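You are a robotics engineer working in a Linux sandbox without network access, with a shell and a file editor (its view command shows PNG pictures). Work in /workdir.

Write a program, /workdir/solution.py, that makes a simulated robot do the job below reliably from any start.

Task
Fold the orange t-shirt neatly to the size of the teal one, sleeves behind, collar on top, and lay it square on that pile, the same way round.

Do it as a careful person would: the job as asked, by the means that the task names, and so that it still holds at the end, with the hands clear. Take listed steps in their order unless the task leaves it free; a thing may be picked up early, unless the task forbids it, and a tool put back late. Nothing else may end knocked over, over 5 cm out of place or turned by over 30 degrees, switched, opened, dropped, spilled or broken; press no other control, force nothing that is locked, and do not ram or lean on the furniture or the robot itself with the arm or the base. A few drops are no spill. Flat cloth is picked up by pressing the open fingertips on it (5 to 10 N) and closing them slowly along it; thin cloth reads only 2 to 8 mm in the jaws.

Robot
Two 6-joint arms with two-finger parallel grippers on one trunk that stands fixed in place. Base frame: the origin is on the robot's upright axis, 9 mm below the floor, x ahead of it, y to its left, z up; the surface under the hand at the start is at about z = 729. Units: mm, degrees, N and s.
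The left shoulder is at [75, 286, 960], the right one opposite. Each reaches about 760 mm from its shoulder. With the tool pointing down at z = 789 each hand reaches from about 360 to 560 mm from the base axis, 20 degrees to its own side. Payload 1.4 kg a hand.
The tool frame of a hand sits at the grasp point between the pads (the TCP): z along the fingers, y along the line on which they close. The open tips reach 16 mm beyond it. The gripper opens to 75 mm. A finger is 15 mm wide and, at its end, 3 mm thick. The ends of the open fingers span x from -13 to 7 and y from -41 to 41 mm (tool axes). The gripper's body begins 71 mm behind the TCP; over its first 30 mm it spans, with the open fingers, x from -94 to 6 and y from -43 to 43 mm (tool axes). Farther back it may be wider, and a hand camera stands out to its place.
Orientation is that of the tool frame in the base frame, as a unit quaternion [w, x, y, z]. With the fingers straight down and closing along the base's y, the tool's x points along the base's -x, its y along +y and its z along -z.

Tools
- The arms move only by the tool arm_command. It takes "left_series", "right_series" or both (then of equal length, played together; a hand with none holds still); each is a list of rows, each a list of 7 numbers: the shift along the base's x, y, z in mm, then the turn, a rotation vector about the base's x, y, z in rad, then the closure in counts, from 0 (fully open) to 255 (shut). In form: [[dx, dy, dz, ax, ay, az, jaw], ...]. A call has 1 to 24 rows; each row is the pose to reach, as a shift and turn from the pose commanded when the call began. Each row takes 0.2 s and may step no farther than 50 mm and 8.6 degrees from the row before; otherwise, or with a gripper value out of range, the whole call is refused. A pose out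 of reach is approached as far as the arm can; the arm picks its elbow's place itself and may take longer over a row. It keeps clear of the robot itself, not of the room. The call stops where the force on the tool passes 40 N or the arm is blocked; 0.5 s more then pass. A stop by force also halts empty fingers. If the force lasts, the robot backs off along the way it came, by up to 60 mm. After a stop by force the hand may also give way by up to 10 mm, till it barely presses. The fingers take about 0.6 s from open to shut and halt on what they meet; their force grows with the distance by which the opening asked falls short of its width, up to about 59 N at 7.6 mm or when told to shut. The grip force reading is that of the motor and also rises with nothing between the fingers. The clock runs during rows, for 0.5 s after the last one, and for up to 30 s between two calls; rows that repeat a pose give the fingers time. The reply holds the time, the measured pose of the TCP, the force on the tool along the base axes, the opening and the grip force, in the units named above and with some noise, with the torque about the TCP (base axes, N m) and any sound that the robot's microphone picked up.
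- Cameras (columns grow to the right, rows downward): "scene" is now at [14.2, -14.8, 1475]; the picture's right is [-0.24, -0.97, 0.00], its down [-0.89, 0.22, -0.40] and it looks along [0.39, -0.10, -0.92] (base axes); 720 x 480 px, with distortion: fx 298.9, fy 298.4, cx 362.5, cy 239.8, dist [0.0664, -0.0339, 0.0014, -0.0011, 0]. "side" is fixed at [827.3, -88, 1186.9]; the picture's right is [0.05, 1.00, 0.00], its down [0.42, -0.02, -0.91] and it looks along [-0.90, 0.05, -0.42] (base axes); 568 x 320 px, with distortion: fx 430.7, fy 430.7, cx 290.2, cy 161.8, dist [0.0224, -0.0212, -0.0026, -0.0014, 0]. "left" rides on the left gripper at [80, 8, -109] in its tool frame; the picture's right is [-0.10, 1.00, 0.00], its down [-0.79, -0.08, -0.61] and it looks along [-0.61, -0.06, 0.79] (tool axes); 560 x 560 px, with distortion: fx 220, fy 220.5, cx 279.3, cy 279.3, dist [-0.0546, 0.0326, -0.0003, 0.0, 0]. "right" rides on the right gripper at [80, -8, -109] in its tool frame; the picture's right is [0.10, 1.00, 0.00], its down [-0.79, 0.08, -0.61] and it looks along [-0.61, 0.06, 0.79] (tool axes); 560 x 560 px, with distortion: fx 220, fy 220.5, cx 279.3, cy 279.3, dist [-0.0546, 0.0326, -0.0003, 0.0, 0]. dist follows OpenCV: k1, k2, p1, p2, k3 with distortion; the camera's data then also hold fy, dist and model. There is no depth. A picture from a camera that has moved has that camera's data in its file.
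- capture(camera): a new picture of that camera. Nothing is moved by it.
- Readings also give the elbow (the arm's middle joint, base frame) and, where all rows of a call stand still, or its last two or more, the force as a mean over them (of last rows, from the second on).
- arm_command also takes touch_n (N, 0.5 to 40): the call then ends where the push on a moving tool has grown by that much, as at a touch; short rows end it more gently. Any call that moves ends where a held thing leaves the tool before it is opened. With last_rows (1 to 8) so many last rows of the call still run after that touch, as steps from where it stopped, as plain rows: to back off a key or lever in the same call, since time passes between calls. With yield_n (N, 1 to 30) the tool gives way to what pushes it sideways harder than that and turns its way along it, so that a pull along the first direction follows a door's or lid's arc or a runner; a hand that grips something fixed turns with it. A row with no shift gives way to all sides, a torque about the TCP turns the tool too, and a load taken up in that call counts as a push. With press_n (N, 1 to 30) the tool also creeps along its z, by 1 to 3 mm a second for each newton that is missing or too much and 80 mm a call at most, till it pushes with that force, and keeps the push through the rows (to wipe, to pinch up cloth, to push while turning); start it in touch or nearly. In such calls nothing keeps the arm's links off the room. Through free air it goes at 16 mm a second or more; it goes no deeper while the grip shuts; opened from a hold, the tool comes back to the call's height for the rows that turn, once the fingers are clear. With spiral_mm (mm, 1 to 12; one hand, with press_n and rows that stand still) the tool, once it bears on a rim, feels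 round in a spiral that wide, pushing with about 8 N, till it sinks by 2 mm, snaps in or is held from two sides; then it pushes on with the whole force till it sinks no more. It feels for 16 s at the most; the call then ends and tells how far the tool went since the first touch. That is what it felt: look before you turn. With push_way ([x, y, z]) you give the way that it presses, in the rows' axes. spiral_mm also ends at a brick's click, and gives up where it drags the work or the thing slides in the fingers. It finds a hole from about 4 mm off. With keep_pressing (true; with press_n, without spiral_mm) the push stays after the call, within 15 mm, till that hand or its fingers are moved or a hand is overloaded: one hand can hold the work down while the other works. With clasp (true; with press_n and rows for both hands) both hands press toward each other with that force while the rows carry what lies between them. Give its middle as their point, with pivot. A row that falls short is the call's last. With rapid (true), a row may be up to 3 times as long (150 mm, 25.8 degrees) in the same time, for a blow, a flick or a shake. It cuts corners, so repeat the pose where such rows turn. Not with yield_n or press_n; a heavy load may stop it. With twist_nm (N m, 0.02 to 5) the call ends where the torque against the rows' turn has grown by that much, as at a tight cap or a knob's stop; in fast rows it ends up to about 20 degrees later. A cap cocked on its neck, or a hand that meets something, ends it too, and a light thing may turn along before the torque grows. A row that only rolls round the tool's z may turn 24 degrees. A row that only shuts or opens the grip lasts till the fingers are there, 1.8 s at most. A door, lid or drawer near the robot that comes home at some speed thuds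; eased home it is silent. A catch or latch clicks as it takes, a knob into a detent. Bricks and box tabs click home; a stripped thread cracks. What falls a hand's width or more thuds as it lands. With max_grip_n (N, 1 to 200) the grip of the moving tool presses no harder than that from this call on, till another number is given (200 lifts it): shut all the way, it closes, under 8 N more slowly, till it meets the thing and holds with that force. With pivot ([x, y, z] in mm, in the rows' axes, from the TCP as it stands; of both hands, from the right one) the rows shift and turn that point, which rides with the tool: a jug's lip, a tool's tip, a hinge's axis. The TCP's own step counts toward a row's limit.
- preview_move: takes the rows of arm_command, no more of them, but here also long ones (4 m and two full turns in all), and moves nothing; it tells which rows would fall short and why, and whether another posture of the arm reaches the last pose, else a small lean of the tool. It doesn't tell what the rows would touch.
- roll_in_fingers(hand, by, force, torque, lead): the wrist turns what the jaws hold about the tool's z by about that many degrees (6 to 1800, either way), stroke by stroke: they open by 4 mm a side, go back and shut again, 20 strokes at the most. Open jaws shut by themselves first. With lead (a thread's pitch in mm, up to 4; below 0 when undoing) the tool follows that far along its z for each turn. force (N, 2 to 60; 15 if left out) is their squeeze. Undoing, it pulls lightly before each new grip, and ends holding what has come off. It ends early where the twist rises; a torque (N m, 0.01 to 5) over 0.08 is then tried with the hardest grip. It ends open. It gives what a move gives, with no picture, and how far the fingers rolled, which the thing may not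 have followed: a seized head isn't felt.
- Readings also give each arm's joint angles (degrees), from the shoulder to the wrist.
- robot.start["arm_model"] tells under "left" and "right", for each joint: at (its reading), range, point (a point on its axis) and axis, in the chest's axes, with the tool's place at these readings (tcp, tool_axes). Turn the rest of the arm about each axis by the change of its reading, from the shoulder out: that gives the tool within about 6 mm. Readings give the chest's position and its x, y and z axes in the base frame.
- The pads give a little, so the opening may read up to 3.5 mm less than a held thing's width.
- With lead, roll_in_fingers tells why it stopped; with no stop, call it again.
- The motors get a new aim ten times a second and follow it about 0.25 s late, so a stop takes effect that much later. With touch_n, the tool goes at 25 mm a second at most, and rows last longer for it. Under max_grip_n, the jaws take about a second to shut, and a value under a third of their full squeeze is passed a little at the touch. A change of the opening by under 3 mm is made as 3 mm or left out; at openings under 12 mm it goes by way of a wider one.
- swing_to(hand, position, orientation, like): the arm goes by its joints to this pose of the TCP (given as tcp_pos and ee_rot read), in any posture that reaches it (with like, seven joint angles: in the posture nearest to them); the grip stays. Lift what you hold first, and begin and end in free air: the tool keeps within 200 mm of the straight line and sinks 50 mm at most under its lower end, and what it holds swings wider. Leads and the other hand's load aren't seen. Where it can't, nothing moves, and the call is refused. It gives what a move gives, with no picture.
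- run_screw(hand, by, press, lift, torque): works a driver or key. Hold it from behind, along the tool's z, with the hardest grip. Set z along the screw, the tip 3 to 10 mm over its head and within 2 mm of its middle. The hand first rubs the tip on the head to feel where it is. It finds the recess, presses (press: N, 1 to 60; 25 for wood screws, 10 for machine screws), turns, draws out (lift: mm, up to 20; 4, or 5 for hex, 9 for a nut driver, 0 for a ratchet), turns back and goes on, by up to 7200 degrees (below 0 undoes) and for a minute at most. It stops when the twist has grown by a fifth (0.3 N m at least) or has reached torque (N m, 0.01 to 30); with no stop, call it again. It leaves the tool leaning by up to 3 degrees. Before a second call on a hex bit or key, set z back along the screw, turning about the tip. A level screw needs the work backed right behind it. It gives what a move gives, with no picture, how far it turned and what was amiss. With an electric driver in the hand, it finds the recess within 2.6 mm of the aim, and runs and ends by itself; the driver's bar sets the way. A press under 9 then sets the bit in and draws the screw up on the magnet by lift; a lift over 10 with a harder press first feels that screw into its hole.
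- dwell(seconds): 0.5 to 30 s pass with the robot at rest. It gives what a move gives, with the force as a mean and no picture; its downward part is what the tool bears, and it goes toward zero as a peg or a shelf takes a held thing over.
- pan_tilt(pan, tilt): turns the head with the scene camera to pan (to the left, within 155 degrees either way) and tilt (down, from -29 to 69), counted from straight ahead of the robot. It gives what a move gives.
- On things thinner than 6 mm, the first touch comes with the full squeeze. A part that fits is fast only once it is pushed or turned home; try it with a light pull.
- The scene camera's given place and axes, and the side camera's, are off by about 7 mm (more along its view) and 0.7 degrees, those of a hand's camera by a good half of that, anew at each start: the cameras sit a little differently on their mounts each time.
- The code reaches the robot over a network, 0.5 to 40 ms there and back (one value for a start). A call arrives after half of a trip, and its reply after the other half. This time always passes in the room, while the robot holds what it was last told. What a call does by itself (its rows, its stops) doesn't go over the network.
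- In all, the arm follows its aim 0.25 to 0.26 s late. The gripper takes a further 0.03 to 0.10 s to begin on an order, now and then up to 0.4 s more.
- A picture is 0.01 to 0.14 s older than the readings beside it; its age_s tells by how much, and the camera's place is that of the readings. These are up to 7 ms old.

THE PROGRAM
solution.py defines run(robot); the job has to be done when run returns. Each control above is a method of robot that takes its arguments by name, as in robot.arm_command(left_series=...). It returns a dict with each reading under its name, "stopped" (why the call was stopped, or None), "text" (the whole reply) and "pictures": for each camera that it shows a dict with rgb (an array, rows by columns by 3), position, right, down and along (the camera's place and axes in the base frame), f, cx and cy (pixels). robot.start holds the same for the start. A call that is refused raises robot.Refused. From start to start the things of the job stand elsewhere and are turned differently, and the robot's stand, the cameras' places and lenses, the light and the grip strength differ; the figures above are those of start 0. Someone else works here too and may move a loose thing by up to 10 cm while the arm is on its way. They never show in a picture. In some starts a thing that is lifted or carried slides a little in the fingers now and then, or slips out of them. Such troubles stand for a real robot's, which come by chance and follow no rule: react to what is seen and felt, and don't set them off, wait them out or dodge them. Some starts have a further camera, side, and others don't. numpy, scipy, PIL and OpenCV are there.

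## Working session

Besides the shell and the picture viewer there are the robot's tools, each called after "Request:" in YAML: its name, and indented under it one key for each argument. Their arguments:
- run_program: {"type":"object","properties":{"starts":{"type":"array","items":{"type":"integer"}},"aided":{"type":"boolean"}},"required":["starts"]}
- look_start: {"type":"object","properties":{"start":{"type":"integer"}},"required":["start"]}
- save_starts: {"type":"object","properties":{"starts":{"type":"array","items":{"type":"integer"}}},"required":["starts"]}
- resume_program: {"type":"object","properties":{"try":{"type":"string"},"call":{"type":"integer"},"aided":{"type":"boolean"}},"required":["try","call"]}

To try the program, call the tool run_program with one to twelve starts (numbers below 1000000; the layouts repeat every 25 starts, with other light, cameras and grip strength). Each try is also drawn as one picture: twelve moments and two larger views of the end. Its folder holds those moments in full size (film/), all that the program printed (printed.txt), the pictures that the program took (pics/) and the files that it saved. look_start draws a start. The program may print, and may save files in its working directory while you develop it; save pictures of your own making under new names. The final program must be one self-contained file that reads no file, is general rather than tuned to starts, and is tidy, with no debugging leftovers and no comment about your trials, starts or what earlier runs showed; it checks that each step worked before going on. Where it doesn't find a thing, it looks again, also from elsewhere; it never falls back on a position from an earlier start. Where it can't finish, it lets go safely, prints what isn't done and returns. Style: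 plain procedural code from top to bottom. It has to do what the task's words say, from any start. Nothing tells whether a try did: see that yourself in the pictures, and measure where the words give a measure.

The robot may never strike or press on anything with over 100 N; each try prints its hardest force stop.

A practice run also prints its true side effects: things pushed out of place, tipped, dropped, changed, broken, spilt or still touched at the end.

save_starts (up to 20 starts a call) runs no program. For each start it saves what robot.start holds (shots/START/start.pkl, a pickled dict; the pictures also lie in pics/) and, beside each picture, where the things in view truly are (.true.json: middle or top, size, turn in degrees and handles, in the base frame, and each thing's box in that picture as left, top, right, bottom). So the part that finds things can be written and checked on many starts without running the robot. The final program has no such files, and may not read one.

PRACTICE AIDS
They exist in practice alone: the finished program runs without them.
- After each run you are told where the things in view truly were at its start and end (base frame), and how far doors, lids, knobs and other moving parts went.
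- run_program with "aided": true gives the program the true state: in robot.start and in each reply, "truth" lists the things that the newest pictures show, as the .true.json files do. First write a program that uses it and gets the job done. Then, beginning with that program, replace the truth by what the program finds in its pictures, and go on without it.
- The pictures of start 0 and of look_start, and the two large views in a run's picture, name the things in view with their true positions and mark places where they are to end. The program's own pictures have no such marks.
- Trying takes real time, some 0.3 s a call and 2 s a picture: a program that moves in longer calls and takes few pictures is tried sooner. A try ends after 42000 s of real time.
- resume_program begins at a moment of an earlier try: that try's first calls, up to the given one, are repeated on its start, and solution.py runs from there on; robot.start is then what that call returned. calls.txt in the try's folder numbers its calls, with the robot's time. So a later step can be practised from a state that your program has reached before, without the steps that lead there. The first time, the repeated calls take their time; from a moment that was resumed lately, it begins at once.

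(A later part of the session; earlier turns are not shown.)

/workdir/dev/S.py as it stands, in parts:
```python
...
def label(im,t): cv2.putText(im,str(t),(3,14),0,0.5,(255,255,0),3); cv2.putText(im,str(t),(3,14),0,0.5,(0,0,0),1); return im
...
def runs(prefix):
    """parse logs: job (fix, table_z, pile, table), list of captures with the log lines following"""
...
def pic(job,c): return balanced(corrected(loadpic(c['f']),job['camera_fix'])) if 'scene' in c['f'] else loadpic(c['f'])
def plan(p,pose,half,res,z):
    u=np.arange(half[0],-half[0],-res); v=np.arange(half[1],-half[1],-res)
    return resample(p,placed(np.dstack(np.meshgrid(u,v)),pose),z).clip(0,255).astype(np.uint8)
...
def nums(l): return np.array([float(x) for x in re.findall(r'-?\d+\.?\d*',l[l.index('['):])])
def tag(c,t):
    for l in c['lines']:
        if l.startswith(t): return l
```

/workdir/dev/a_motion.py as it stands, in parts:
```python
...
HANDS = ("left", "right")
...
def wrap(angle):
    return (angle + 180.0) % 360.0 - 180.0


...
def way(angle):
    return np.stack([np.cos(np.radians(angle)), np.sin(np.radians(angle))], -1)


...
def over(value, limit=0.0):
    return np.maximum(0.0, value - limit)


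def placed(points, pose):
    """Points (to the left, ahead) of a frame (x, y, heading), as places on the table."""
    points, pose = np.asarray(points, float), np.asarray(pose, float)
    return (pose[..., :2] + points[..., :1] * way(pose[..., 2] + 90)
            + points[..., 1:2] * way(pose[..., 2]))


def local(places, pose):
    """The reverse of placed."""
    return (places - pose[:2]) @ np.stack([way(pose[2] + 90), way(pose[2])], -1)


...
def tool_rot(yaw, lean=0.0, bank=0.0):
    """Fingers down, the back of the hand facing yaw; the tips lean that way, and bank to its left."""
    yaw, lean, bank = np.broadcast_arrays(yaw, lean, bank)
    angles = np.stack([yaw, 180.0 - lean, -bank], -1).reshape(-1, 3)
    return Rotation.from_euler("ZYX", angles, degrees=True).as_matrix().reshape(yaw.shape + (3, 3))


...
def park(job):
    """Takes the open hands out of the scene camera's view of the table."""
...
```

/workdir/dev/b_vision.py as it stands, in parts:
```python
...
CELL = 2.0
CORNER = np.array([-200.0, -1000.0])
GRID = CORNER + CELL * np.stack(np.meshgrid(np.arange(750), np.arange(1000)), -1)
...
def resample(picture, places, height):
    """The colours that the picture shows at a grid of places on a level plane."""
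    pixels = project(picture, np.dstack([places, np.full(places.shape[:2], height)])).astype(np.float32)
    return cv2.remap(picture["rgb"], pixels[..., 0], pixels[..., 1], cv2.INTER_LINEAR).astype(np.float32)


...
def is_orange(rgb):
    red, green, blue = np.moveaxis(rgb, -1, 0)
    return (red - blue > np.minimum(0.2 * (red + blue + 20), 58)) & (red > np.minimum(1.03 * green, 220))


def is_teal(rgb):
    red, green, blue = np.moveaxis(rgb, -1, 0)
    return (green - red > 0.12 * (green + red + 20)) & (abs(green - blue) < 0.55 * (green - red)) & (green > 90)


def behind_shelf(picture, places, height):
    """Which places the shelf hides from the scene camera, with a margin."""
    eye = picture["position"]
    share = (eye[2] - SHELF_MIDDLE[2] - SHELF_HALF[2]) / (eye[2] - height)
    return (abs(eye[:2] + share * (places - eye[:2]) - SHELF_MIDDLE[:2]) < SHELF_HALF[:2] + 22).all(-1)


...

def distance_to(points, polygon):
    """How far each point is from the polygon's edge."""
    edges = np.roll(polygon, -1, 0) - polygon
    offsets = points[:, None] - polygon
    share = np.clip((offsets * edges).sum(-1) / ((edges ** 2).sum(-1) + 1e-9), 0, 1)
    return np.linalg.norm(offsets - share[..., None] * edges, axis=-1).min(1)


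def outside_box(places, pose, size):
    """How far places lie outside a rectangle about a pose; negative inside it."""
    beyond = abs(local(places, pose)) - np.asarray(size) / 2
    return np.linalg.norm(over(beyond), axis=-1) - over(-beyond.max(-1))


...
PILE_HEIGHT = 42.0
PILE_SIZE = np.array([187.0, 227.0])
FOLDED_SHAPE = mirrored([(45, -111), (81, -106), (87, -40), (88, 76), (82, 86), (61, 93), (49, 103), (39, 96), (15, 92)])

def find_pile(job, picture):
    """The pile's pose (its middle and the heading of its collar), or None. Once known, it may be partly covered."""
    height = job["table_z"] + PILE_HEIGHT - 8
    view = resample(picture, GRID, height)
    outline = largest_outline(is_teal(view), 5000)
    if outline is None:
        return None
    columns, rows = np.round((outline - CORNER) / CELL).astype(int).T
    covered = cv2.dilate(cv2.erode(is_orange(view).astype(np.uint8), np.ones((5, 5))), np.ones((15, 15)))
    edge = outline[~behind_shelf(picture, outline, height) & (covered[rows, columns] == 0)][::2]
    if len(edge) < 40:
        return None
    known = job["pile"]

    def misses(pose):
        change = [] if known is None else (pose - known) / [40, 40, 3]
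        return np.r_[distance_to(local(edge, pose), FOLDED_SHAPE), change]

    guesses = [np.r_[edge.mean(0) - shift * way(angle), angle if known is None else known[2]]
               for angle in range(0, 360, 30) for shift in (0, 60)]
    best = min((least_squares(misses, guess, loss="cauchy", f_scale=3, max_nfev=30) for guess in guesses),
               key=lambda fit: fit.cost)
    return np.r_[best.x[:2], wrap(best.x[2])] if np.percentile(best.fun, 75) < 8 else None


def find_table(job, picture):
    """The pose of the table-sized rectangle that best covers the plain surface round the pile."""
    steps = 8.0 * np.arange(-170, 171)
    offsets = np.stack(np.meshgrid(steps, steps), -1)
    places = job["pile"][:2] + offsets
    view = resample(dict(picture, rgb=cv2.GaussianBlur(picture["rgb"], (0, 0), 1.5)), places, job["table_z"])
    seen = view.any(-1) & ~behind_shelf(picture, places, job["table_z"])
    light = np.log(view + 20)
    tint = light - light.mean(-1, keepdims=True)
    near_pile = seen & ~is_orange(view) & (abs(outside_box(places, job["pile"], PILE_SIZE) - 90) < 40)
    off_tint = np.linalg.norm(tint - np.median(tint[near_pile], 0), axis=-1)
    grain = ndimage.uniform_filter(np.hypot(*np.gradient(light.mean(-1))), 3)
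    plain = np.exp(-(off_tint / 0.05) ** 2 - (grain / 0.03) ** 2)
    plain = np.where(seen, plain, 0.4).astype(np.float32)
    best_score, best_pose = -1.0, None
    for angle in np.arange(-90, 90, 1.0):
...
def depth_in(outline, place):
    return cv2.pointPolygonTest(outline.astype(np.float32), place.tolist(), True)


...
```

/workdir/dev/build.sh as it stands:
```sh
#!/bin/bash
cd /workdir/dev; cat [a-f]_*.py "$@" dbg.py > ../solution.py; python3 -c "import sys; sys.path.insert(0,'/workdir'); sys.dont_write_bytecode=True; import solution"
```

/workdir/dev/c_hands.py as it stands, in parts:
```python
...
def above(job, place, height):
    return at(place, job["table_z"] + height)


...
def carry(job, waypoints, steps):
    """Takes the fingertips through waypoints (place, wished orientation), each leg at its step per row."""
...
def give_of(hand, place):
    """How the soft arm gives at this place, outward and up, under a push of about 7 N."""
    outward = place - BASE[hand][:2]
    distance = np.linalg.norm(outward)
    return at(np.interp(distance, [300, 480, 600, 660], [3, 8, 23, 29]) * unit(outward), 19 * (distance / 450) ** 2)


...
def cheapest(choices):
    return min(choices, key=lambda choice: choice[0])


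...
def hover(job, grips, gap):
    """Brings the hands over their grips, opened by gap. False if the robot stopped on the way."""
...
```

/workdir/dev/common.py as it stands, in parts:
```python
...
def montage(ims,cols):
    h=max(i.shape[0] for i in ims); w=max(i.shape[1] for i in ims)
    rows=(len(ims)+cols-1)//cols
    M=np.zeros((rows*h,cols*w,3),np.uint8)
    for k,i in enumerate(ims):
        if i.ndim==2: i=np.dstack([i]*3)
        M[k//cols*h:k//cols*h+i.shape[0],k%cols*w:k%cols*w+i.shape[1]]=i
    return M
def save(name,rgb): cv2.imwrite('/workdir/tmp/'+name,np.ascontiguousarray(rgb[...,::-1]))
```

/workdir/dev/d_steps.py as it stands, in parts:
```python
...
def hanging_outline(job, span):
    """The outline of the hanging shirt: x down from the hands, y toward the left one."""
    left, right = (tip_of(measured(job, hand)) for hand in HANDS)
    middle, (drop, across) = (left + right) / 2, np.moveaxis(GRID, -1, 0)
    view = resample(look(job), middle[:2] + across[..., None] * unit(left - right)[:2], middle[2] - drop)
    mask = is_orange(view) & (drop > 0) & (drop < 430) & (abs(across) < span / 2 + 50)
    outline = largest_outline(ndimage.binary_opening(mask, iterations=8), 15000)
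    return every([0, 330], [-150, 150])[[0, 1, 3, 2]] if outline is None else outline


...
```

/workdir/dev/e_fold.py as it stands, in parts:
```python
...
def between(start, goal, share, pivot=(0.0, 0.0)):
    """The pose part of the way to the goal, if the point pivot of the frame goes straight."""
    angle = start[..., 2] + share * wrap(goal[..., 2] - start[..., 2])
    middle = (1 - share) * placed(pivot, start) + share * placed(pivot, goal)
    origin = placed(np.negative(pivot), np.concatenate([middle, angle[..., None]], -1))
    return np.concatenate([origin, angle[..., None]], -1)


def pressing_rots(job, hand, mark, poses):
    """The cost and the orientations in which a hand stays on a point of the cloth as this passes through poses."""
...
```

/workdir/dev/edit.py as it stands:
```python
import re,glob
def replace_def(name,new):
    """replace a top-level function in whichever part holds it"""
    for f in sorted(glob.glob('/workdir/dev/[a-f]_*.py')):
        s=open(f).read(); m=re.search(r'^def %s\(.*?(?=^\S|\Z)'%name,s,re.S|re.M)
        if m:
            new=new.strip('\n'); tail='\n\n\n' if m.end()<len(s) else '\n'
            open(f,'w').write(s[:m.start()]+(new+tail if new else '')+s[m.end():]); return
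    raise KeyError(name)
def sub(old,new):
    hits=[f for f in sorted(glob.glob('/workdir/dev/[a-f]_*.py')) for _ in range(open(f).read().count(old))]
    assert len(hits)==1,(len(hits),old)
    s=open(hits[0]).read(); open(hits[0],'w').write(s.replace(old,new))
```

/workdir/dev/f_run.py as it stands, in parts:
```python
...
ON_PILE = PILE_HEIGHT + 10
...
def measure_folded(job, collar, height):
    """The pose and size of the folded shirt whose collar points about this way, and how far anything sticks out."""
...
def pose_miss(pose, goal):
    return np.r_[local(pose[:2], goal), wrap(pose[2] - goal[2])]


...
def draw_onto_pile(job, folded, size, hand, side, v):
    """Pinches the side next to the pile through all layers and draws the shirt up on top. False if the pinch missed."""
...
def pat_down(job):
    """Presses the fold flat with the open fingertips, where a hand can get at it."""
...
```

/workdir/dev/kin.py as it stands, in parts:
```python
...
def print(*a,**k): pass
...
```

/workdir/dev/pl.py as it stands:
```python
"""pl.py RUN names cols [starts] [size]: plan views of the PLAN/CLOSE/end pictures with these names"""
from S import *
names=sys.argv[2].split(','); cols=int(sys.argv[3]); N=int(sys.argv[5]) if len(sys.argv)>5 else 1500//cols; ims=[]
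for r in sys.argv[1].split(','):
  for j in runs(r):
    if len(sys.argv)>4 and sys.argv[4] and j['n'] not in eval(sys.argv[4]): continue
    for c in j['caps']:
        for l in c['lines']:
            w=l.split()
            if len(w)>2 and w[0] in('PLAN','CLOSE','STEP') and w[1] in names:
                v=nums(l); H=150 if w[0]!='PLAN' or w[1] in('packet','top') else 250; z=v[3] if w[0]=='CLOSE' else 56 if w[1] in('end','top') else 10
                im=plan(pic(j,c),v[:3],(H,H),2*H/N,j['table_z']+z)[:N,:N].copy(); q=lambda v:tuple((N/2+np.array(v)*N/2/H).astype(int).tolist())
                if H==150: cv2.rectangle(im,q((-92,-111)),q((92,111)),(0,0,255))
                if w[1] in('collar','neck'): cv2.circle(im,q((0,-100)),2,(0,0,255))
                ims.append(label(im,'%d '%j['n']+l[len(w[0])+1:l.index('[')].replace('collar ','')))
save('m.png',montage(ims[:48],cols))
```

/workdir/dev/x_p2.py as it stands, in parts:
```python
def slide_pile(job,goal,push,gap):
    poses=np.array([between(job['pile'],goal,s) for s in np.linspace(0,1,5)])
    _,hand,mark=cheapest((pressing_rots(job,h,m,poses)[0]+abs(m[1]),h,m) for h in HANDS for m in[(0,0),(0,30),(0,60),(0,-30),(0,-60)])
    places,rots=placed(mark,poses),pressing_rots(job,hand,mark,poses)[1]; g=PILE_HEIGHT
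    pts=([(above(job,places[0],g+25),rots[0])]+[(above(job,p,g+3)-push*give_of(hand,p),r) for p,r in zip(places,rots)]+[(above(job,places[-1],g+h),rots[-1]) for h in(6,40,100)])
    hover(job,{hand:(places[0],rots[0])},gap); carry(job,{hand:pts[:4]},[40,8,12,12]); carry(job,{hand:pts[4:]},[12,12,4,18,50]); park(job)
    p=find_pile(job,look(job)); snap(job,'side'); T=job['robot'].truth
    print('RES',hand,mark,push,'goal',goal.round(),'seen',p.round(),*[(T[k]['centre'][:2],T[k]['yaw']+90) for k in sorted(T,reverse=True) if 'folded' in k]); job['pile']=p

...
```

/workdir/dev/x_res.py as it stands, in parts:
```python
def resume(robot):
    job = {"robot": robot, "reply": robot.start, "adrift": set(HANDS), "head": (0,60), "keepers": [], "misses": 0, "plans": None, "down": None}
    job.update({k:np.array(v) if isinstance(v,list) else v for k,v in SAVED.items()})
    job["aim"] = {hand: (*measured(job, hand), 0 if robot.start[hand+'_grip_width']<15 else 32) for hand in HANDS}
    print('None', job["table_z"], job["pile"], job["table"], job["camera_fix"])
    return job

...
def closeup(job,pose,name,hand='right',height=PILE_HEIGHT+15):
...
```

View /workdir/tmp/m.png

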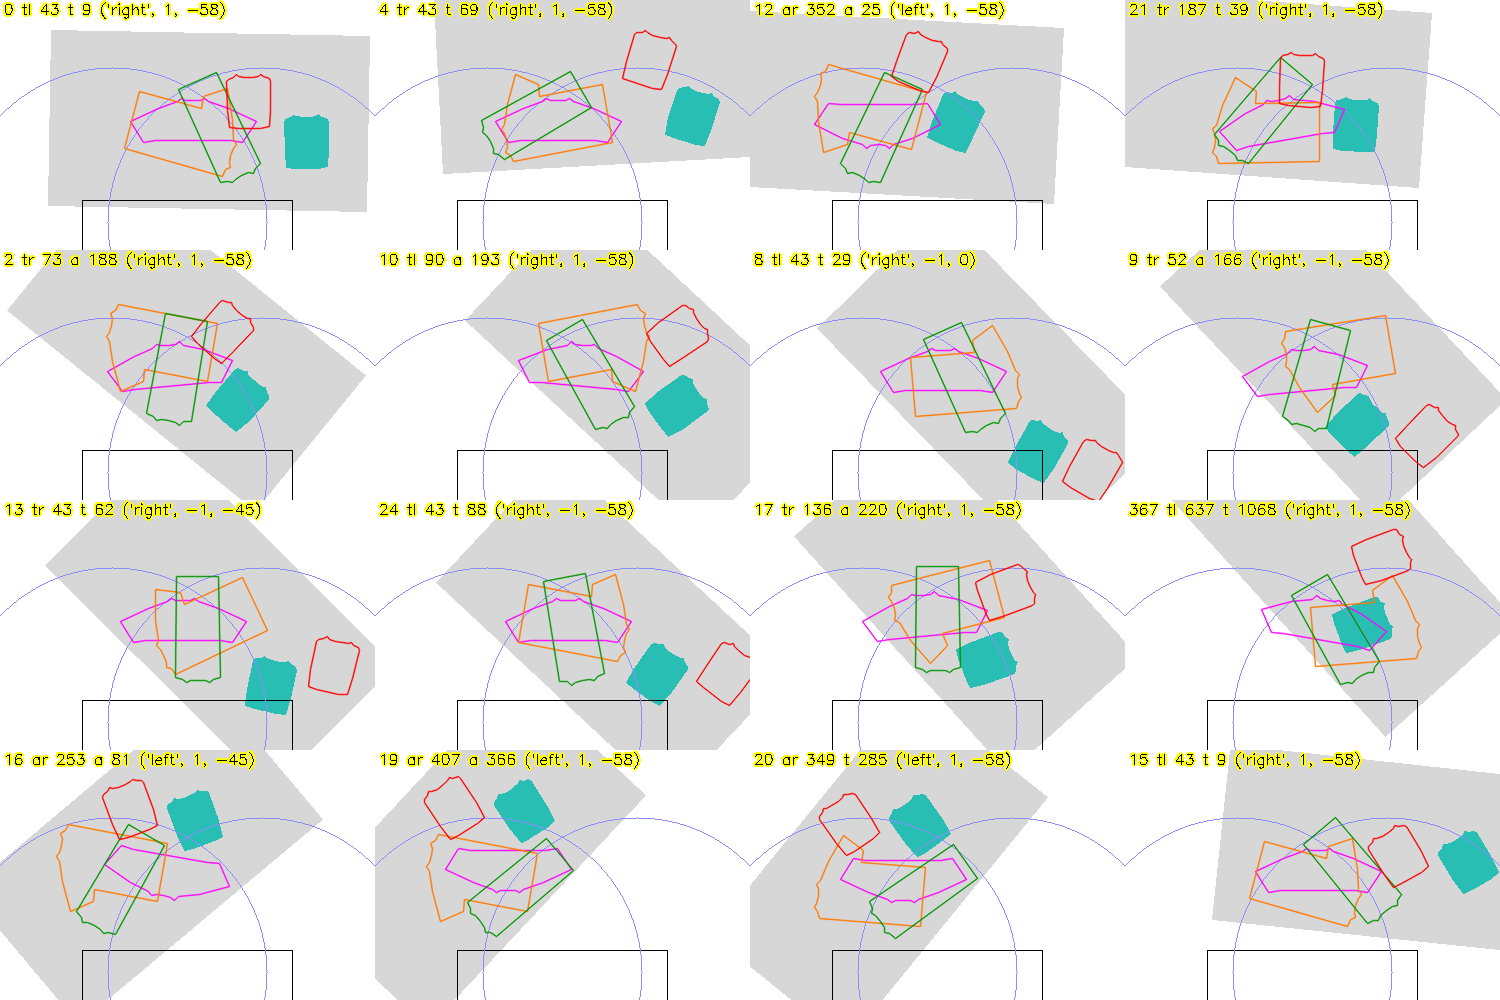

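```bash
cd /workdir/dev && cat tv.sh to.sh two.sh x_t.py x_head.py; head -c 600 x_job.py; cat S.py; cat fake2.py; cat smoke.py
```

```text
#!/bin/bash
cd /workdir/dev; echo "T=dict($1)" > x_v.py; ./build.sh x_job.py x_res.py x_t.py x_v.py
#!/bin/bash
cd /workdir/dev; d=$(ls -d ../runs/* | tail -1); date +%H:%M; grep "SEQ\|MOVED folded teal\|PLAN top\|PLAN packet\|!!\|Error" $d/log.txt | uniq | sed 's/PILE MOVED folded teal t-shirt \[[^]]*\]/ teal/' | cut -c1-200 | tr '\n' ';'; grep -B1 "<< pinch" $d/log.txt | cut -c1-100
#!/bin/bash
cd /workdir/dev; python3 eye.py "$1" 230 "$2"; cp ../tmp/m.png ../tmp/a.png; python3 pl.py "$1" packet,top,T 8 "" 200; python3 -c "
import cv2,numpy as np
a,b=cv2.imread('/workdir/tmp/a.png'),cv2.imread('/workdir/tmp/m.png'); w=max(a.shape[1],b.shape[1])
cv2.imwrite('/workdir/tmp/m.png',np.vstack([np.pad(x,((0,0),(0,w-x.shape[1]),(0,0))) for x in(a,b)]))"

def run(robot):
    job=resume(robot); job['adrift']=set(); pile=job['pile']
    folded,size,jut=measure_folded(job,pile[2],12); pile=job['pile']
    print("PLAN packet %.0f %.0f %.0f" % (*size, jut), folded)
    side=T['side']; hand=T.get('hand','right')
    if T.get('stage'):
        slide_folded(job,folded,np.r_[placed(T['stage'][:2],pile),pile[2]+T['stage'][2]])
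        folded,size,jut=measure_folded(job,pile[2],12)
    g=np.array([side*(T.get('inset',18)-size[0]/2),T['v']]); place=placed(g,folded); yaw=folded[2]-side*T.get('axis',15)
    if T.get('eye'): travel(job,{OTHER[hand]:stance_at(above(job,T['eye'][:2],50),tool_rot(*T['eye'][2:]),75)})
    rot=turned(at(way(yaw),0),side*T.get('bank',10))@tool_rot(yaw,T.get('lean',0))
    pinch(job,{hand:(place,rot)},56)
    rot=turned(UP,pile[2]-folded[2])@rot; s=local(place,pile); g=g+[side*5,0]
    for part in T['route']:
        way_=[(above(job,placed(s+(g-s)*k,pile),h),turned(at(way(pile[2]-side*T.get('tilt_axis',36)),0),-side*t)@rot) for k,h,t in part]
        carry(job,{hand:way_},[T.get('step',9)]*len(part))
        if T.get('cams'): seq(job,*part[-1],cams=T['cams'])
    let_go(job,[hand],50)
    if T.get('pat'): pat_down(job)
    lies_neatly(job)

def begin(robot):
    job = {"robot": robot, "reply": robot.start, "adrift": set(), "camera_fix": np.zeros(6), "head": None,
           "table_z": 729.0, "laid_by": [], "misses": 0, "plans": {}, "pile": None, "hem": None}
    job["aim"] = {hand: (*measured(job, hand), 75) for hand in HANDS}
    park(job)
    print(survey(job), job["table_z"], job["pile"], job["table"], job["camera_fix"])
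    job['rng']=np.random.default_rng(int(job['table_z']*1000))
    return job


SAVED={'table_z': 718.2017425961395, 'pile': [263.25, -382.8, -35.18], 'table': [449.14, -195.18, -43.0], 'camera_fix': [6.69, 1.39, 8.69, -0.41, -0.0, 0.18]}
import glob,pickle,json,sys
from common import montage,save,loadpic
for f in sorted(glob.glob('/workdir/dev/[a-f]_*.py')): exec(compile(open(f).read(),f,'exec'))
np.set_printoptions(precision=1,suppress=True,linewidth=200)
def surveys():
    for d in sorted(glob.glob('/workdir/runs/015_*'),key=lambda d:int(d.split('start')[1])):
        s=pickle.load(open(d+'/survey.pkl','rb')); s['n']=int(d.split('start')[1]); s['T']={t['name']:t for t in s['truth']}
        s['table']=s['T']['orange t-shirt']['own_corners'][2][2]-1; s['p']=corrected(s['pic'],s['fix']); yield s
def upright(im,sc=1): return cv2.resize(np.ascontiguousarray(im.transpose(1,0,2)[::-1,::-1]).clip(0,255).astype(np.uint8),None,fx=sc,fy=sc,interpolation=cv2.INTER_AREA)
def cells(P): return np.round((np.asarray(P)-CORNER)/CELL).astype(np.int32)
def label(im,t): cv2.putText(im,str(t),(3,14),0,0.5,(255,255,0),3); cv2.putText(im,str(t),(3,14),0,0.5,(0,0,0),1); return im
import os
if os.path.exists('/workdir/tmp/m.png'): os.remove('/workdir/tmp/m.png')
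import re
def runs(prefix):
    """parse logs: job (fix, table_z, pile, table), list of captures with the log lines following"""
    for d in sorted(glob.glob(f'/workdir/runs/{prefix}*'),key=lambda d:(d.split('_start')[0],int(d.split('start')[1]))):
        if not os.path.exists(d+'/log.txt'): continue
        fs=[f for f in sorted(glob.glob(d+'/pics/*.png')) if not os.path.basename(f).startswith('000')]
        if not glob.glob(d+'/pics/000_*'): fs=fs[len(fs)-len(re.findall(r'^#\d+ capture',open(d+'/log.txt').read(),re.M)):]
        caps=[]; job={'n':int(d.split('start')[1]),'dir':d,'caps':caps,'camera_fix':np.zeros(6),'table_z':725.}
        for l in open(d+'/log.txt'):
            l=l.rstrip()
            if re.match(r'#\d+ capture',l):
                t=l.split(' ',3)[3] if len(l.split(' ',3))>3 else ''
                caps.append({'f':fs[len(caps)] if len(caps)<len(fs) else None,'truth':eval(t) if t.strip() else None,'lines':[],'call':int(l.split()[0][1:])})
            elif l.startswith(('None ','SURVEY ')):
                v=[float(x) for x in re.findall(r'-?\d+\.?\d*',l)]
                job.update(table_z=v[0],pile=np.array(v[1:4]),table=np.array(v[4:7]),camera_fix=np.array(v[7:13]))
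            elif caps: caps[-1]['lines'].append(l)
        job['steps']=[c for c in caps if any(l.startswith('STEP') for l in c['lines'])]
        yield job
def pic(job,c): return balanced(corrected(loadpic(c['f']),job['camera_fix'])) if 'scene' in c['f'] else loadpic(c['f'])
def plan(p,pose,half,res,z):
    u=np.arange(half[0],-half[0],-res); v=np.arange(half[1],-half[1],-res)
    return resample(p,placed(np.dstack(np.meshgrid(u,v)),pose),z).clip(0,255).astype(np.uint8)
def box(pose,size): return placed(np.array([[1,1],[1,-1],[-1,-1],[-1,1]])*np.array(size)/2,pose)
def draw_layout(j,n,polys=(),res=5):
    im=np.full((int(1000/res),int(1500/res),3),255,np.uint8); px=lambda P:np.round(np.stack([750-np.asarray(P)[...,1],950-np.asarray(P)[...,0]],-1)/res).astype(np.int32)
    cv2.fillPoly(im,[px(box(j['table'],TABLE_SIZE))],(215,215,215)); cv2.fillPoly(im,[px(placed(FOLDED_SHAPE,j['pile']))],(40,190,180))
    cv2.polylines(im,[px(box([-50,0,0],(840,400)))],True,(0,0,0))
    for h in HANDS: cv2.circle(im,px(BASE[h][:2]).tolist(),int(620/res),(140,140,255))
    for P,c in polys: cv2.polylines(im,[px(P)],True,c,1,cv2.LINE_AA)
    return label(im,n)
def nums(l): return np.array([float(x) for x in re.findall(r'-?\d+\.?\d*',l[l.index('['):])])
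def tag(c,t):
    for l in c['lines']:
        if l.startswith(t): return l
"""dry run of the folding steps on a kinematic robot with synthetic outlines"""
exec(open('S.py').read())
L=pickle.load(open('layouts.pkl','rb')); _print=print
def print(*a,**k): pass
class R:
    def __init__(r): r.p={h:(*pose_for(h,[SIDE[h]*62,0,100,70,0,0]),32) for h in HANDS}; r.reset()
    def reset(r): r.room=999; r.lim=99; r.dev=0
    def rep(r):
        d={'text':'','stopped':None}
        for h,(p,Rm,g) in r.p.items():
            x,y,z,w=Rotation.from_matrix(Rm).as_quat(); d.update({h+'_tcp_pos':p,h+'_ee_rot':[w,x,y,z],h+'_grip_width':max(g,7)})
        return d
    def arm_command(r,rapid=False,**k):
        B={h:arm_balls(h,*r.p[h][:2]) for h in HANDS}
        for h in HANDS:
            if h+'_series' in k:
                rows=np.array(k[h+'_series']); p,Rm,g=r.p[h]; Rs=Rotation.from_rotvec(rows[:,3:6]).as_matrix()@Rm
                jr=joint_room(h,p+rows[:,:3],Rs); r.lim=min(r.lim,jr.min()); B[h]=arm_balls(h,p+rows[:,:3],Rs); r.p[h]=(p+rows[-1,:3],Rs[-1],75*(1-rows[-1,6]/255))
        r.room=min(r.room,room_between(*B.values()).min()); return r.rep()
def dense(P): P=np.asarray(P,float); return np.vstack([np.linspace(a,b,int(np.linalg.norm(a-b)/2)+2)[:-1] for a,b in zip(P,np.roll(P,-1,0))])
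top=[(0,-12),(29,-9),(47,0),(62,-15)]; FULL=top+[(140,-40),(252,-93),(198,-177),(150,-172),(151,-428)]; NARROW=top+[(90,-23),(84,-428)]
def shape(a,b): return np.vstack([a,np.array(b)[::-1]*[-1,1]])
W={}
see_shirt=lambda job,h=0:(dense(placed(W["shape"],W["pose"])),None); seq=lambda *a:0
_slide=slide
def slide(job,marks,poses): _slide(job,marks,poses); W['pose']=poses[-1]; W['n']+=1
_cg=choose_grips
def choose_grips(*a): r=_cg(*a); W['c'].append(int(r[0])); return r
_lg=let_go
def let_go(job,hands,*a): W['t']=[int(np.degrees(np.arccos(-.99999*job['aim'][h][1][2,2]))) for h in hands]; _lg(job,hands,*a)
def rep(n): _print('| %s c%s r%.0f j%.0f'%(n,W['c'][:2],r.room,r.lim),end=' '); r.reset(); W['c']=[]
see_shirt=lambda job,h=0:(dense(placed(W["shape"],W["pose"])),{'position':np.array([14,0,1475.])}); collar_mark=lambda *a:.3
_ls=lay_side
def lay_side(job,grips,hands,side,b):
    _ls(job,grips,hands,side,b); rep('S1'+'ta'[hands!=HANDS]); W.update(shape=shape(*[FULL,NARROW][::side]),pose=np.r_[placed([-side*230,90],b),b[2]-side*95]); return True
for n in eval(sys.argv[1]):
    r=R(); job=dict(L[n],robot=r,reply=r.rep(),aim=dict(r.p),adrift=set(),misses=0,plans=None); W.update(c=[],n=0)
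    _,hands,keeper,a=cheapest((cost+choose_side_lay(job,hands,keeper,FRONT)[0]+150*(hands!=HANDS),hands,keeper,pose) for (hands,keeper),(cost,pose) in plan_lays(job)[0].items())
    _print('%2d'%n,'ta'[hands!=HANDS],keeper[0],end=' ')
    grips=choose_grips(job,{h:(placed([s*145,-310],a),a[2]-s*45) for h,s in zip(hands,(1,-1))},.3)[1]; W['c']=[]
    for h in HANDS: r.p[h]=job['aim'][h]=stance_at(above(job,grips[h][0],220),grips[h][1],0)
    W.update(shape=shape(FULL,FULL),pose=np.r_[placed([0,-25],a),a[2]]); lay=fold_first_side(job,grips,hands,keeper,a,FRONT if hands==HANDS else BACK)
    col=lay and fold_second_side(job,*lay); rep('S2')
    W.update(shape=shape(NARROW,NARROW)); f=col and fold_in_half(job,W['pose'][2],lay[0][::-lay[1]]); rep('H')
    if f is not None: W.update(shape=FOLDED_SHAPE,pose=np.r_[placed([0,-345],W["pose"]),f],n=0); _print(W["pose"].astype(int),end=""); _print(lay_on_pile(job,f),W['n'],end='')
    _print(flush=True)
"""dry run of the folding steps on a kinematic robot with synthetic outlines"""
exec(open('S.py').read())
L=pickle.load(open('layouts.pkl','rb')); _print=print
def print(*a,**k): pass
class R:
    def __init__(r): r.p={h:(*pose_for(h,[SIDE[h]*62,0,100,70,0,0]),32) for h in HANDS}; r.reset()
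    def reset(r): r.room=999; r.lim=99; r.dev=0
    def rep(r):
        d={'text':'','stopped':None}
        for h,(p,Rm,g) in r.p.items():
            x,y,z,w=Rotation.from_matrix(Rm).as_quat(); d.update({h+'_tcp_pos':p,h+'_ee_rot':[w,x,y,z],h+'_grip_width':max(g,2)})
        return d
    def arm_command(r,rapid=False,**k):
        B={h:arm_balls(h,*r.p[h][:2]) for h in HANDS}
        for h in HANDS:
            if h+'_series' in k:
                rows=np.array(k[h+'_series']); p,Rm,g=r.p[h]; Rs=Rotation.from_rotvec(rows[:,3:6]).as_matrix()@Rm
                r.lim=min(r.lim,joint_room(h,p+rows[:,:3],Rs).min()); B[h]=arm_balls(h,p+rows[:,:3],Rs); r.p[h]=(p+rows[-1,:3],Rs[-1],75*(1-rows[-1,6]/255))
        r.room=min(r.room,room_between(*B.values()).min()); return r.rep()
def dense(P): P=np.asarray(P,float); return np.vstack([np.linspace(a,b,int(np.linalg.norm(a-b)/2)+2)[:-1] for a,b in zip(P,np.roll(P,-1,0))])
top=[(0,-12),(29,-9),(47,0),(62,-15)]; FULL=top+[(140,-40),(252,-93),(198,-177),(150,-172),(151,-428)]; NARROW=top+[(90,-23),(84,-428)]
def shape(a,b): return np.vstack([a,np.array(b)[::-1]*[-1,1]])
W={}
see_shirt=lambda job,h=0:(dense(placed(W["shape"],W["pose"])),None); seq=lambda *a:0
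_slide=slide
def slide(job,marks,poses): _slide(job,marks,poses); W['pose']=poses[-1]; W['n']+=1
_cg=choose_grips
def choose_grips(*a): r=_cg(*a); W['c'].append(int(r[0])); return r
_lg=let_go
def let_go(job,hands,*a): W['t']=[int(np.degrees(np.arccos(-.99999*job['aim'][h][1][2,2]))) for h in hands]; _lg(job,hands,*a)
def rep(n): _print('| %s c%s r%.0f j%.0f t%s'%(n,W['c'][:2],r.room,r.lim,W.get('t')),end=' '); r.reset(); W['c']=[]

collar_mark=lambda *a:0.8; hanging_outline=lambda j,s:pickle.load(open('hang_outlines.pkl','rb'))[0][1]
_lt=lift_taut
def lift_taut(*a): _lt(*a); return 290
r=R(); job=dict(L[0],robot=r,reply=r.rep(),aim=dict(r.p),adrift=set(),misses=0,keepers=[],down=None,plans=None); W.update(c=[],n=0,shape=shape(FULL,FULL),pose=np.array([720,0,0.]))
see_shirt=lambda job,h=0:(dense(placed(W["shape"],W["pose"])),{'position':np.array([14,0,1475.])})
o=see_shirt(job)[0]; g=corner_grips(job,o*.5+[200,0]); pinch(job,g); lay_open(job,g,lift_taut(job,g,480)); _print(shut_hands(job),job['down']); let_go(job,HANDS)
draw_nearer(job,o); h=shut_hands(job)[0]; W.update(shape=np.array([(30,0),(40,300),(0,420),(-40,300),(-30,0.)]),pose=np.r_[job['aim'][h][0][:2],job['down']]); _print(W['pose']); rep('trail'); take_by_hem(job); rep('low'); _print(shut_hands(job),job['keepers']); let_go(job,HANDS)
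W.update(shape=shape(FULL,FULL),pose=np.array([760,0,0.])); job['down']=180; hold=take_by_hem(job); _print({h:g[0] for h,g in hold[0].items()}); W['pose']=plan_lays(job)[0][HANDS,'left'][1]
_print(lay_collar(job,*hold)); set_down(job); take_off_pile(job); lies_neatly(job); _print('ok')
```

```bash
cd /workdir/dev && mkdir -p bak/c9 && cp [a-f]_*.py bak/c9/ && cat > x_k.py <<'EOF'

def report(job,n):
    folded,size,jut=measure_folded(job,job['pile'][2],ON_PILE); T=job['robot'].truth
    print("PLAN top %.0f %.0f %.0f" % (*size, jut), folded)
    print('RES',n,folded.round(),size.round(),round(jut),*[(T[k]['centre'][:2],T[k]['yaw']+90) for k in sorted(T,reverse=True) if 'folded' in k]); job['pile']=folded
    closeup(job,folded,'T')

def press_stack(job,goal,push,marks):
    poses=np.array([between(job['pile'],goal,s) for s in np.linspace(0,1,5)])
    _,hand,mark=cheapest((pressing_rots(job,h,m,poses)[0]+abs(m[1]),h,m) for h in HANDS for m in marks)
    places,rots=placed(mark,poses),pressing_rots(job,hand,mark,poses)[1]; g=PILE_HEIGHT+6
    pts=([(above(job,places[0],g+35),rots[0])]+[(above(job,p,g+3)-push*give_of(hand,p),r) for p,r in zip(places,rots)]+[(above(job,places[-1],g+h),rots[-1]) for h in(6,40,100)])
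    hover(job,{hand:(places[0],rots[0])},75); carry(job,{hand:pts[:4]},[40,8,12,12]); carry(job,{hand:pts[4:]},[12,12,4,18,50]); park(job)

def push_stack(job,dist):
    pile=job['pile']; poses=np.array([np.r_[placed([0,-d],pile),pile[2]] for d in np.linspace(-25,dist,5)]); mark=(0,103); hand='right'
    job['pile']=np.array([2000,0,0.])
    places=placed(mark,poses); rot=tool_rot(pile[2],0)
    hover(job,{hand:(places[0],rot)},75)
    carry(job,{hand:[(above(job,places[0],50),rot)]+[(above(job,p,18),rot) for p in places]+[(above(job,places[-2],18),rot),(above(job,places[-2],130),rot)]},[40,12,10,10,10,10,20,40]); park(job); job['pile']=poses[-1]

DRAW_ROUTE=[(0.03,50),(0.14,90),(0.3,112),(0.45,132),(0.58,146),(0.7,146),(0.82,135),(0.91,110),(1,66)]
def run(robot):
    job=resume(robot); job['adrift']=set(); pile=job['pile']
    folded,size,jut=measure_folded(job,pile[2],12); pile=job['pile']
    draw_onto_pile(job,folded,size,'right',-1,-52); pat_down(job); report(job,'drawn')
    home=job['pile']
    press_stack(job,np.r_[placed([0,110],home),home[2]],1.0,[(0,0)]); report(job,'press')
    push_stack(job,70); report(job,'push')
    p=job['pile']; press_stack(job,np.r_[placed([100,40],p),p[2]+20],1.4,[(0,-10)]); report(job,'press side')
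EOF
./build.sh x_job.py x_res.py x_k.py
```

```text
(no output)
```

Request:
resume_program:
  try: "054_start374"
  call: 154
  aided: true

```text
start 374: the program ran to its end; ended at 381 s after 43 calls; force stops 0; side effects: none; picture: runs/063_start374/film.png
truly, at the start (base frame, mm): orange t-shirt middle [428.0, -93.0, 749.0], its own corners (two of the hem, then the upper outer ends) [[402.0, -67.0, 720.0], [413.0, -113.0, 720.0], [390.0, -176.0, 720.0], [497.0, -28.0, 720.0]], the middle of its top edge [480.0, -131.0, 720.0], 21% lying open; folded teal t-shirt middle [262.0, -382.0, 750.0], turned -126.0 degrees; folded blue t-shirt middle [266.0, -377.0, 729.0], turned -129.0 degrees
truly, at the end (base frame, mm): orange t-shirt middle [309.0, -341.0, 772.0], its own corners (two of the hem, then the upper outer ends) [[373.0, -380.0, 765.0], [339.0, -477.0, 760.0], [328.0, -312.0, 773.0], [309.0, -378.0, 772.0]], the middle of its top edge [409.0, -367.0, 751.0], 28% lying open; folded teal t-shirt middle [291.0, -342.0, 750.0], turned -117.0 degrees; folded blue t-shirt middle [302.0, -355.0, 729.0], turned -120.0 degrees
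```

```bash
cd /workdir/dev && grep "RES\|!!\|Error" ../runs/063*/log.txt | cut -c1-200; python3 pl.py 063 top,T 8 "" 200
```

```text
RES drawn [ 265. -382.  -34.] [186. 218.] 6 ([259.0, -358.0], -36.0) ([266.0, -374.0], -39.0)
RES press [ 331. -420.  -33.] [187. 214.] 7 ([323.0, -398.0], -36.0) ([330.0, -414.0], -39.0)
RES push [ 266. -383.  -30.] [188. 211.] 4 ([259.0, -361.0], -33.0) ([269.0, -375.0], -35.0)
RES press side [ 314. -348.  -16.] [212. 200.] 13 ([291.0, -342.0], -27.0) ([302.0, -355.0], -30.0)
```

View /workdir/tmp/m.png

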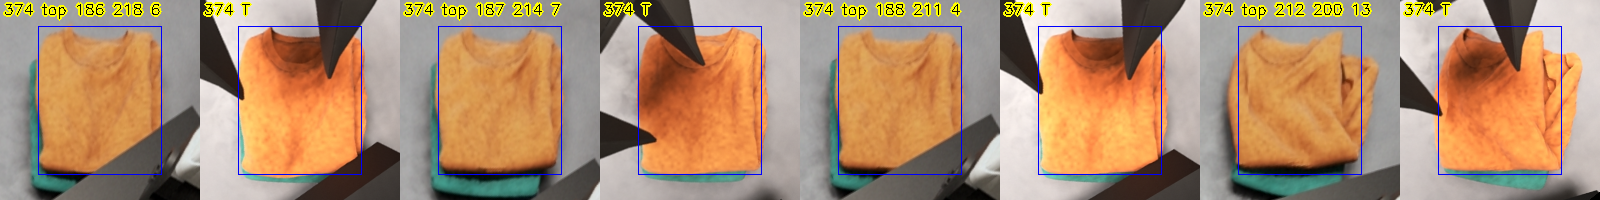

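```bash
cd /workdir/dev && cat > /tmp/e1.py <<'EOF'
import sys; sys.path.insert(0,'/workdir/dev')
from edit import *
replace_def('largest_outline','''
def outlines(mask, least_area):
    """The outlines of the patches in a plan view, the largest first."""
    contours = cv2.findContours(mask.astype(np.uint8), cv2.RETR_EXTERNAL, cv2.CHAIN_APPROX_NONE)[0]
    return [CORNER + CELL * contour[:, 0] for contour in sorted(contours, key=cv2.contourArea, reverse=True)
            if cv2.contourArea(contour) * CELL ** 2 > least_area]


def largest_outline(mask, least_area):
    return next(iter(outlines(mask, least_area)), None)
''')
replace_def('find_pile','''
def find_pile(job, picture):
    """The pose of the uncovered pile (its middle and the heading of its collar), or None."""
    height = job["table_z"] + PILE_HEIGHT - 8
    view = resample(picture, GRID, height)
    outline = largest_outline(is_teal(view), 5000)
    if outline is None:
        return None
    covered = cv2.dilate(cv2.erode(is_orange(view).astype(np.uint8), np.ones((5, 5))), np.ones((15, 15)))
    edge = outline[~behind_shelf(picture, outline, height) & (values_at(covered, outline) == 0)][::2]
    if len(edge) < 40:
        return None
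    known = job["pile"]

    def misses(pose):
        change = [] if known is None else (pose - known) / [40, 40, 6]
        return np.r_[distance_to(local(edge, pose), FOLDED_SHAPE), change]

    guesses = [np.r_[edge.mean(0) - shift * way(angle), angle if known is None else known[2]]
               for angle in range(0, 360, 30) for shift in (0, 60)]
    best = min((least_squares(misses, guess, loss="cauchy", f_scale=3, max_nfev=30) for guess in guesses),
               key=lambda fit: fit.cost)
    return np.r_[best.x[:2], wrap(best.x[2])] if np.percentile(best.fun, 75) < 8 else None


def find_covered_pile(job, picture):
    """The pose, near the known one, at which the pile takes in all the teal that shows and none of the bare table."""
    height = job["table_z"] + PILE_HEIGHT - 8
    view = resample(picture, GRID, height)
    teal = ndimage.binary_opening(is_teal(view), np.ones((2, 2))) & (outside_box(GRID, job["pile"], PILE_SIZE) < 100)
    filled = ndimage.binary_closing(teal | is_orange(view), iterations=7) | behind_shelf(picture, GRID, height)
    bare = CELL * ndimage.distance_transform_edt(~filled)
    shown = GRID[teal & ~ndimage.binary_erosion(teal)][::4]
    rim = np.linspace(FOLDED_SHAPE, np.roll(FOLDED_SHAPE, 1, 0), 4, endpoint=False).reshape(-1, 2)

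    def misses(pose):
        beyond = [-depth_in(FOLDED_SHAPE, point) for point in local(shown, pose)]
        return np.r_[over(np.array(beyond)), values_at(bare, placed(rim, pose)) / 2, (pose - job["pile"]) / [5, 5, 1.5]]

    return least_squares(misses, job["pile"], loss="soft_l1", f_scale=3, diff_step=1e-3, max_nfev=40).x
''')
sub('''def distance_to(points''','''def values_at(plan_view, places):
    return ndimage.map_coordinates(plan_view, ((places - CORNER) / CELL).T[::-1], order=1)


def distance_to(points''')
EOF
python3 /tmp/e1.py; cat > t9.py <<'EOF'
exec(open('S.py').read())
import time
ims=[]
for pre in sys.argv[1].split(','):
  for j in runs(pre):
    teal=first=None
    for c in j['caps']:
        if tag(c,'PLAN top') and c['f']:
            log=open(j['dir']+'/log.txt').read().split('#%d capture'%c['call'])[0]
            m=[nums(l) for l in log.split('\n') if l.startswith('PILE MOVED folded teal')]
            mv=np.r_[m[-1][3:5]-m[0][:2],m[-1][7]-m[0][6]] if m else np.zeros(3)
            p=pic(j,c); t=time.time(); f=find_covered_pile(j,p); print(pre,j['n'],'moved',mv,'err',pose_miss(f,j['pile']+mv),'%.1fs'%(time.time()-t))
            im=plan(p,f,(150,170),2,j['table_z']+34); cv2.polylines(im,[np.round(([150,170]-FOLDED_SHAPE)/2).astype(np.int32)],True,(0,0,255)); ims.append(label(im,j['n']))
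save('m.png',montage(ims,10))
EOF
python3 t9.py 045,05,060,061,063
```

```text
045 101 moved [0. 0. 0.] err [-4.3 -1.4  0. ] 0.2s
045 109 moved [0. 0. 0.] err [-1.9 -3.5  1.3] 0.2s
045 113 moved [0. 0. 0.] err [-1.6 -0.2 -0.2] 0.2s
045 114 moved [ -1. -38.   2.] err [-0.6 -1.7 -0.8] 0.2s
045 116 moved [  1. -23.   4.] err [-2.8 -0.4 -1.9] 0.2s
045 122 moved [ -2. -20.  -4.] err [-0.3 -3.  -0.3] 0.2s
045 124 moved [0. 0. 0.] err [0.3 1.4 0.7] 0.2s
05 302 moved [0. 0. 0.] err [ 0.1  6.1 -0. ] 0.2s
05 308 moved [0. 0. 0.] err [ 2.3  1.7 -0.4] 0.2s
05 312 moved [  6. -35.  -4.] err [-3.7  2.5  2. ] 0.2s
05 316 moved [  0. -52.  -3.] err [-3.  -1.4  0.5] 0.2s
05 352 moved [0. 0. 0.] err [-0.5  0.1 -0.9] 0.2s
05 356 moved [0. 0. 0.] err [-0.6  2.7 -0.5] 0.2s
05 359 moved [0. 0. 0.] err [ 0.4 -6.1 -1.9] 0.2s
05 360 moved [0. 0. 0.] err [-1.7  0.8  0. ] 0.2s
05 361 moved [0. 0. 0.] err [-2.7 -0.1  0.4] 0.2s
05 363 moved [-21.  72.   6.] err [ 2.9 -3.3 -0.8] 0.2s
05 374 moved [ 1. 71. -6.] err [0.3 1.3 1. ] 0.2s
05 374 moved [-1. 72. -5.] err [-0.1  1.5  1.1] 0.2s
05 374 moved [-11.  92.   0.] err [ 17.   15.  -51.8] 0.2s
05 374 moved [-2. 20.  1.] err [0.8 1.8 0.5] 0.2s
05 374 moved [0. 0. 0.] err [-1.6 -4.  -0.8] 0.2s
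05 374 moved [0. 0. 0.] err [-3.7 -2.   3.4] 0.2s
060 374 moved [0. 0. 0.] err [1.  3.  0.2] 0.2s
061 374 moved [-1. 17. -1.] err [0.6 2.1 0.9] 0.2s
063 374 moved [-3. 24.  0.] err [-0.1  1.3 -0.1] 0.2s
063 374 moved [ 61. -16.   0.] err [ 1.4 -2.3  0.3] 0.1s
063 374 moved [-3. 21.  3.] err [0.1 1.8 0.4] 0.2s
063 374 moved [29. 40.  9.] err [-10.2 -58.5  -5.8] 0.2s
```

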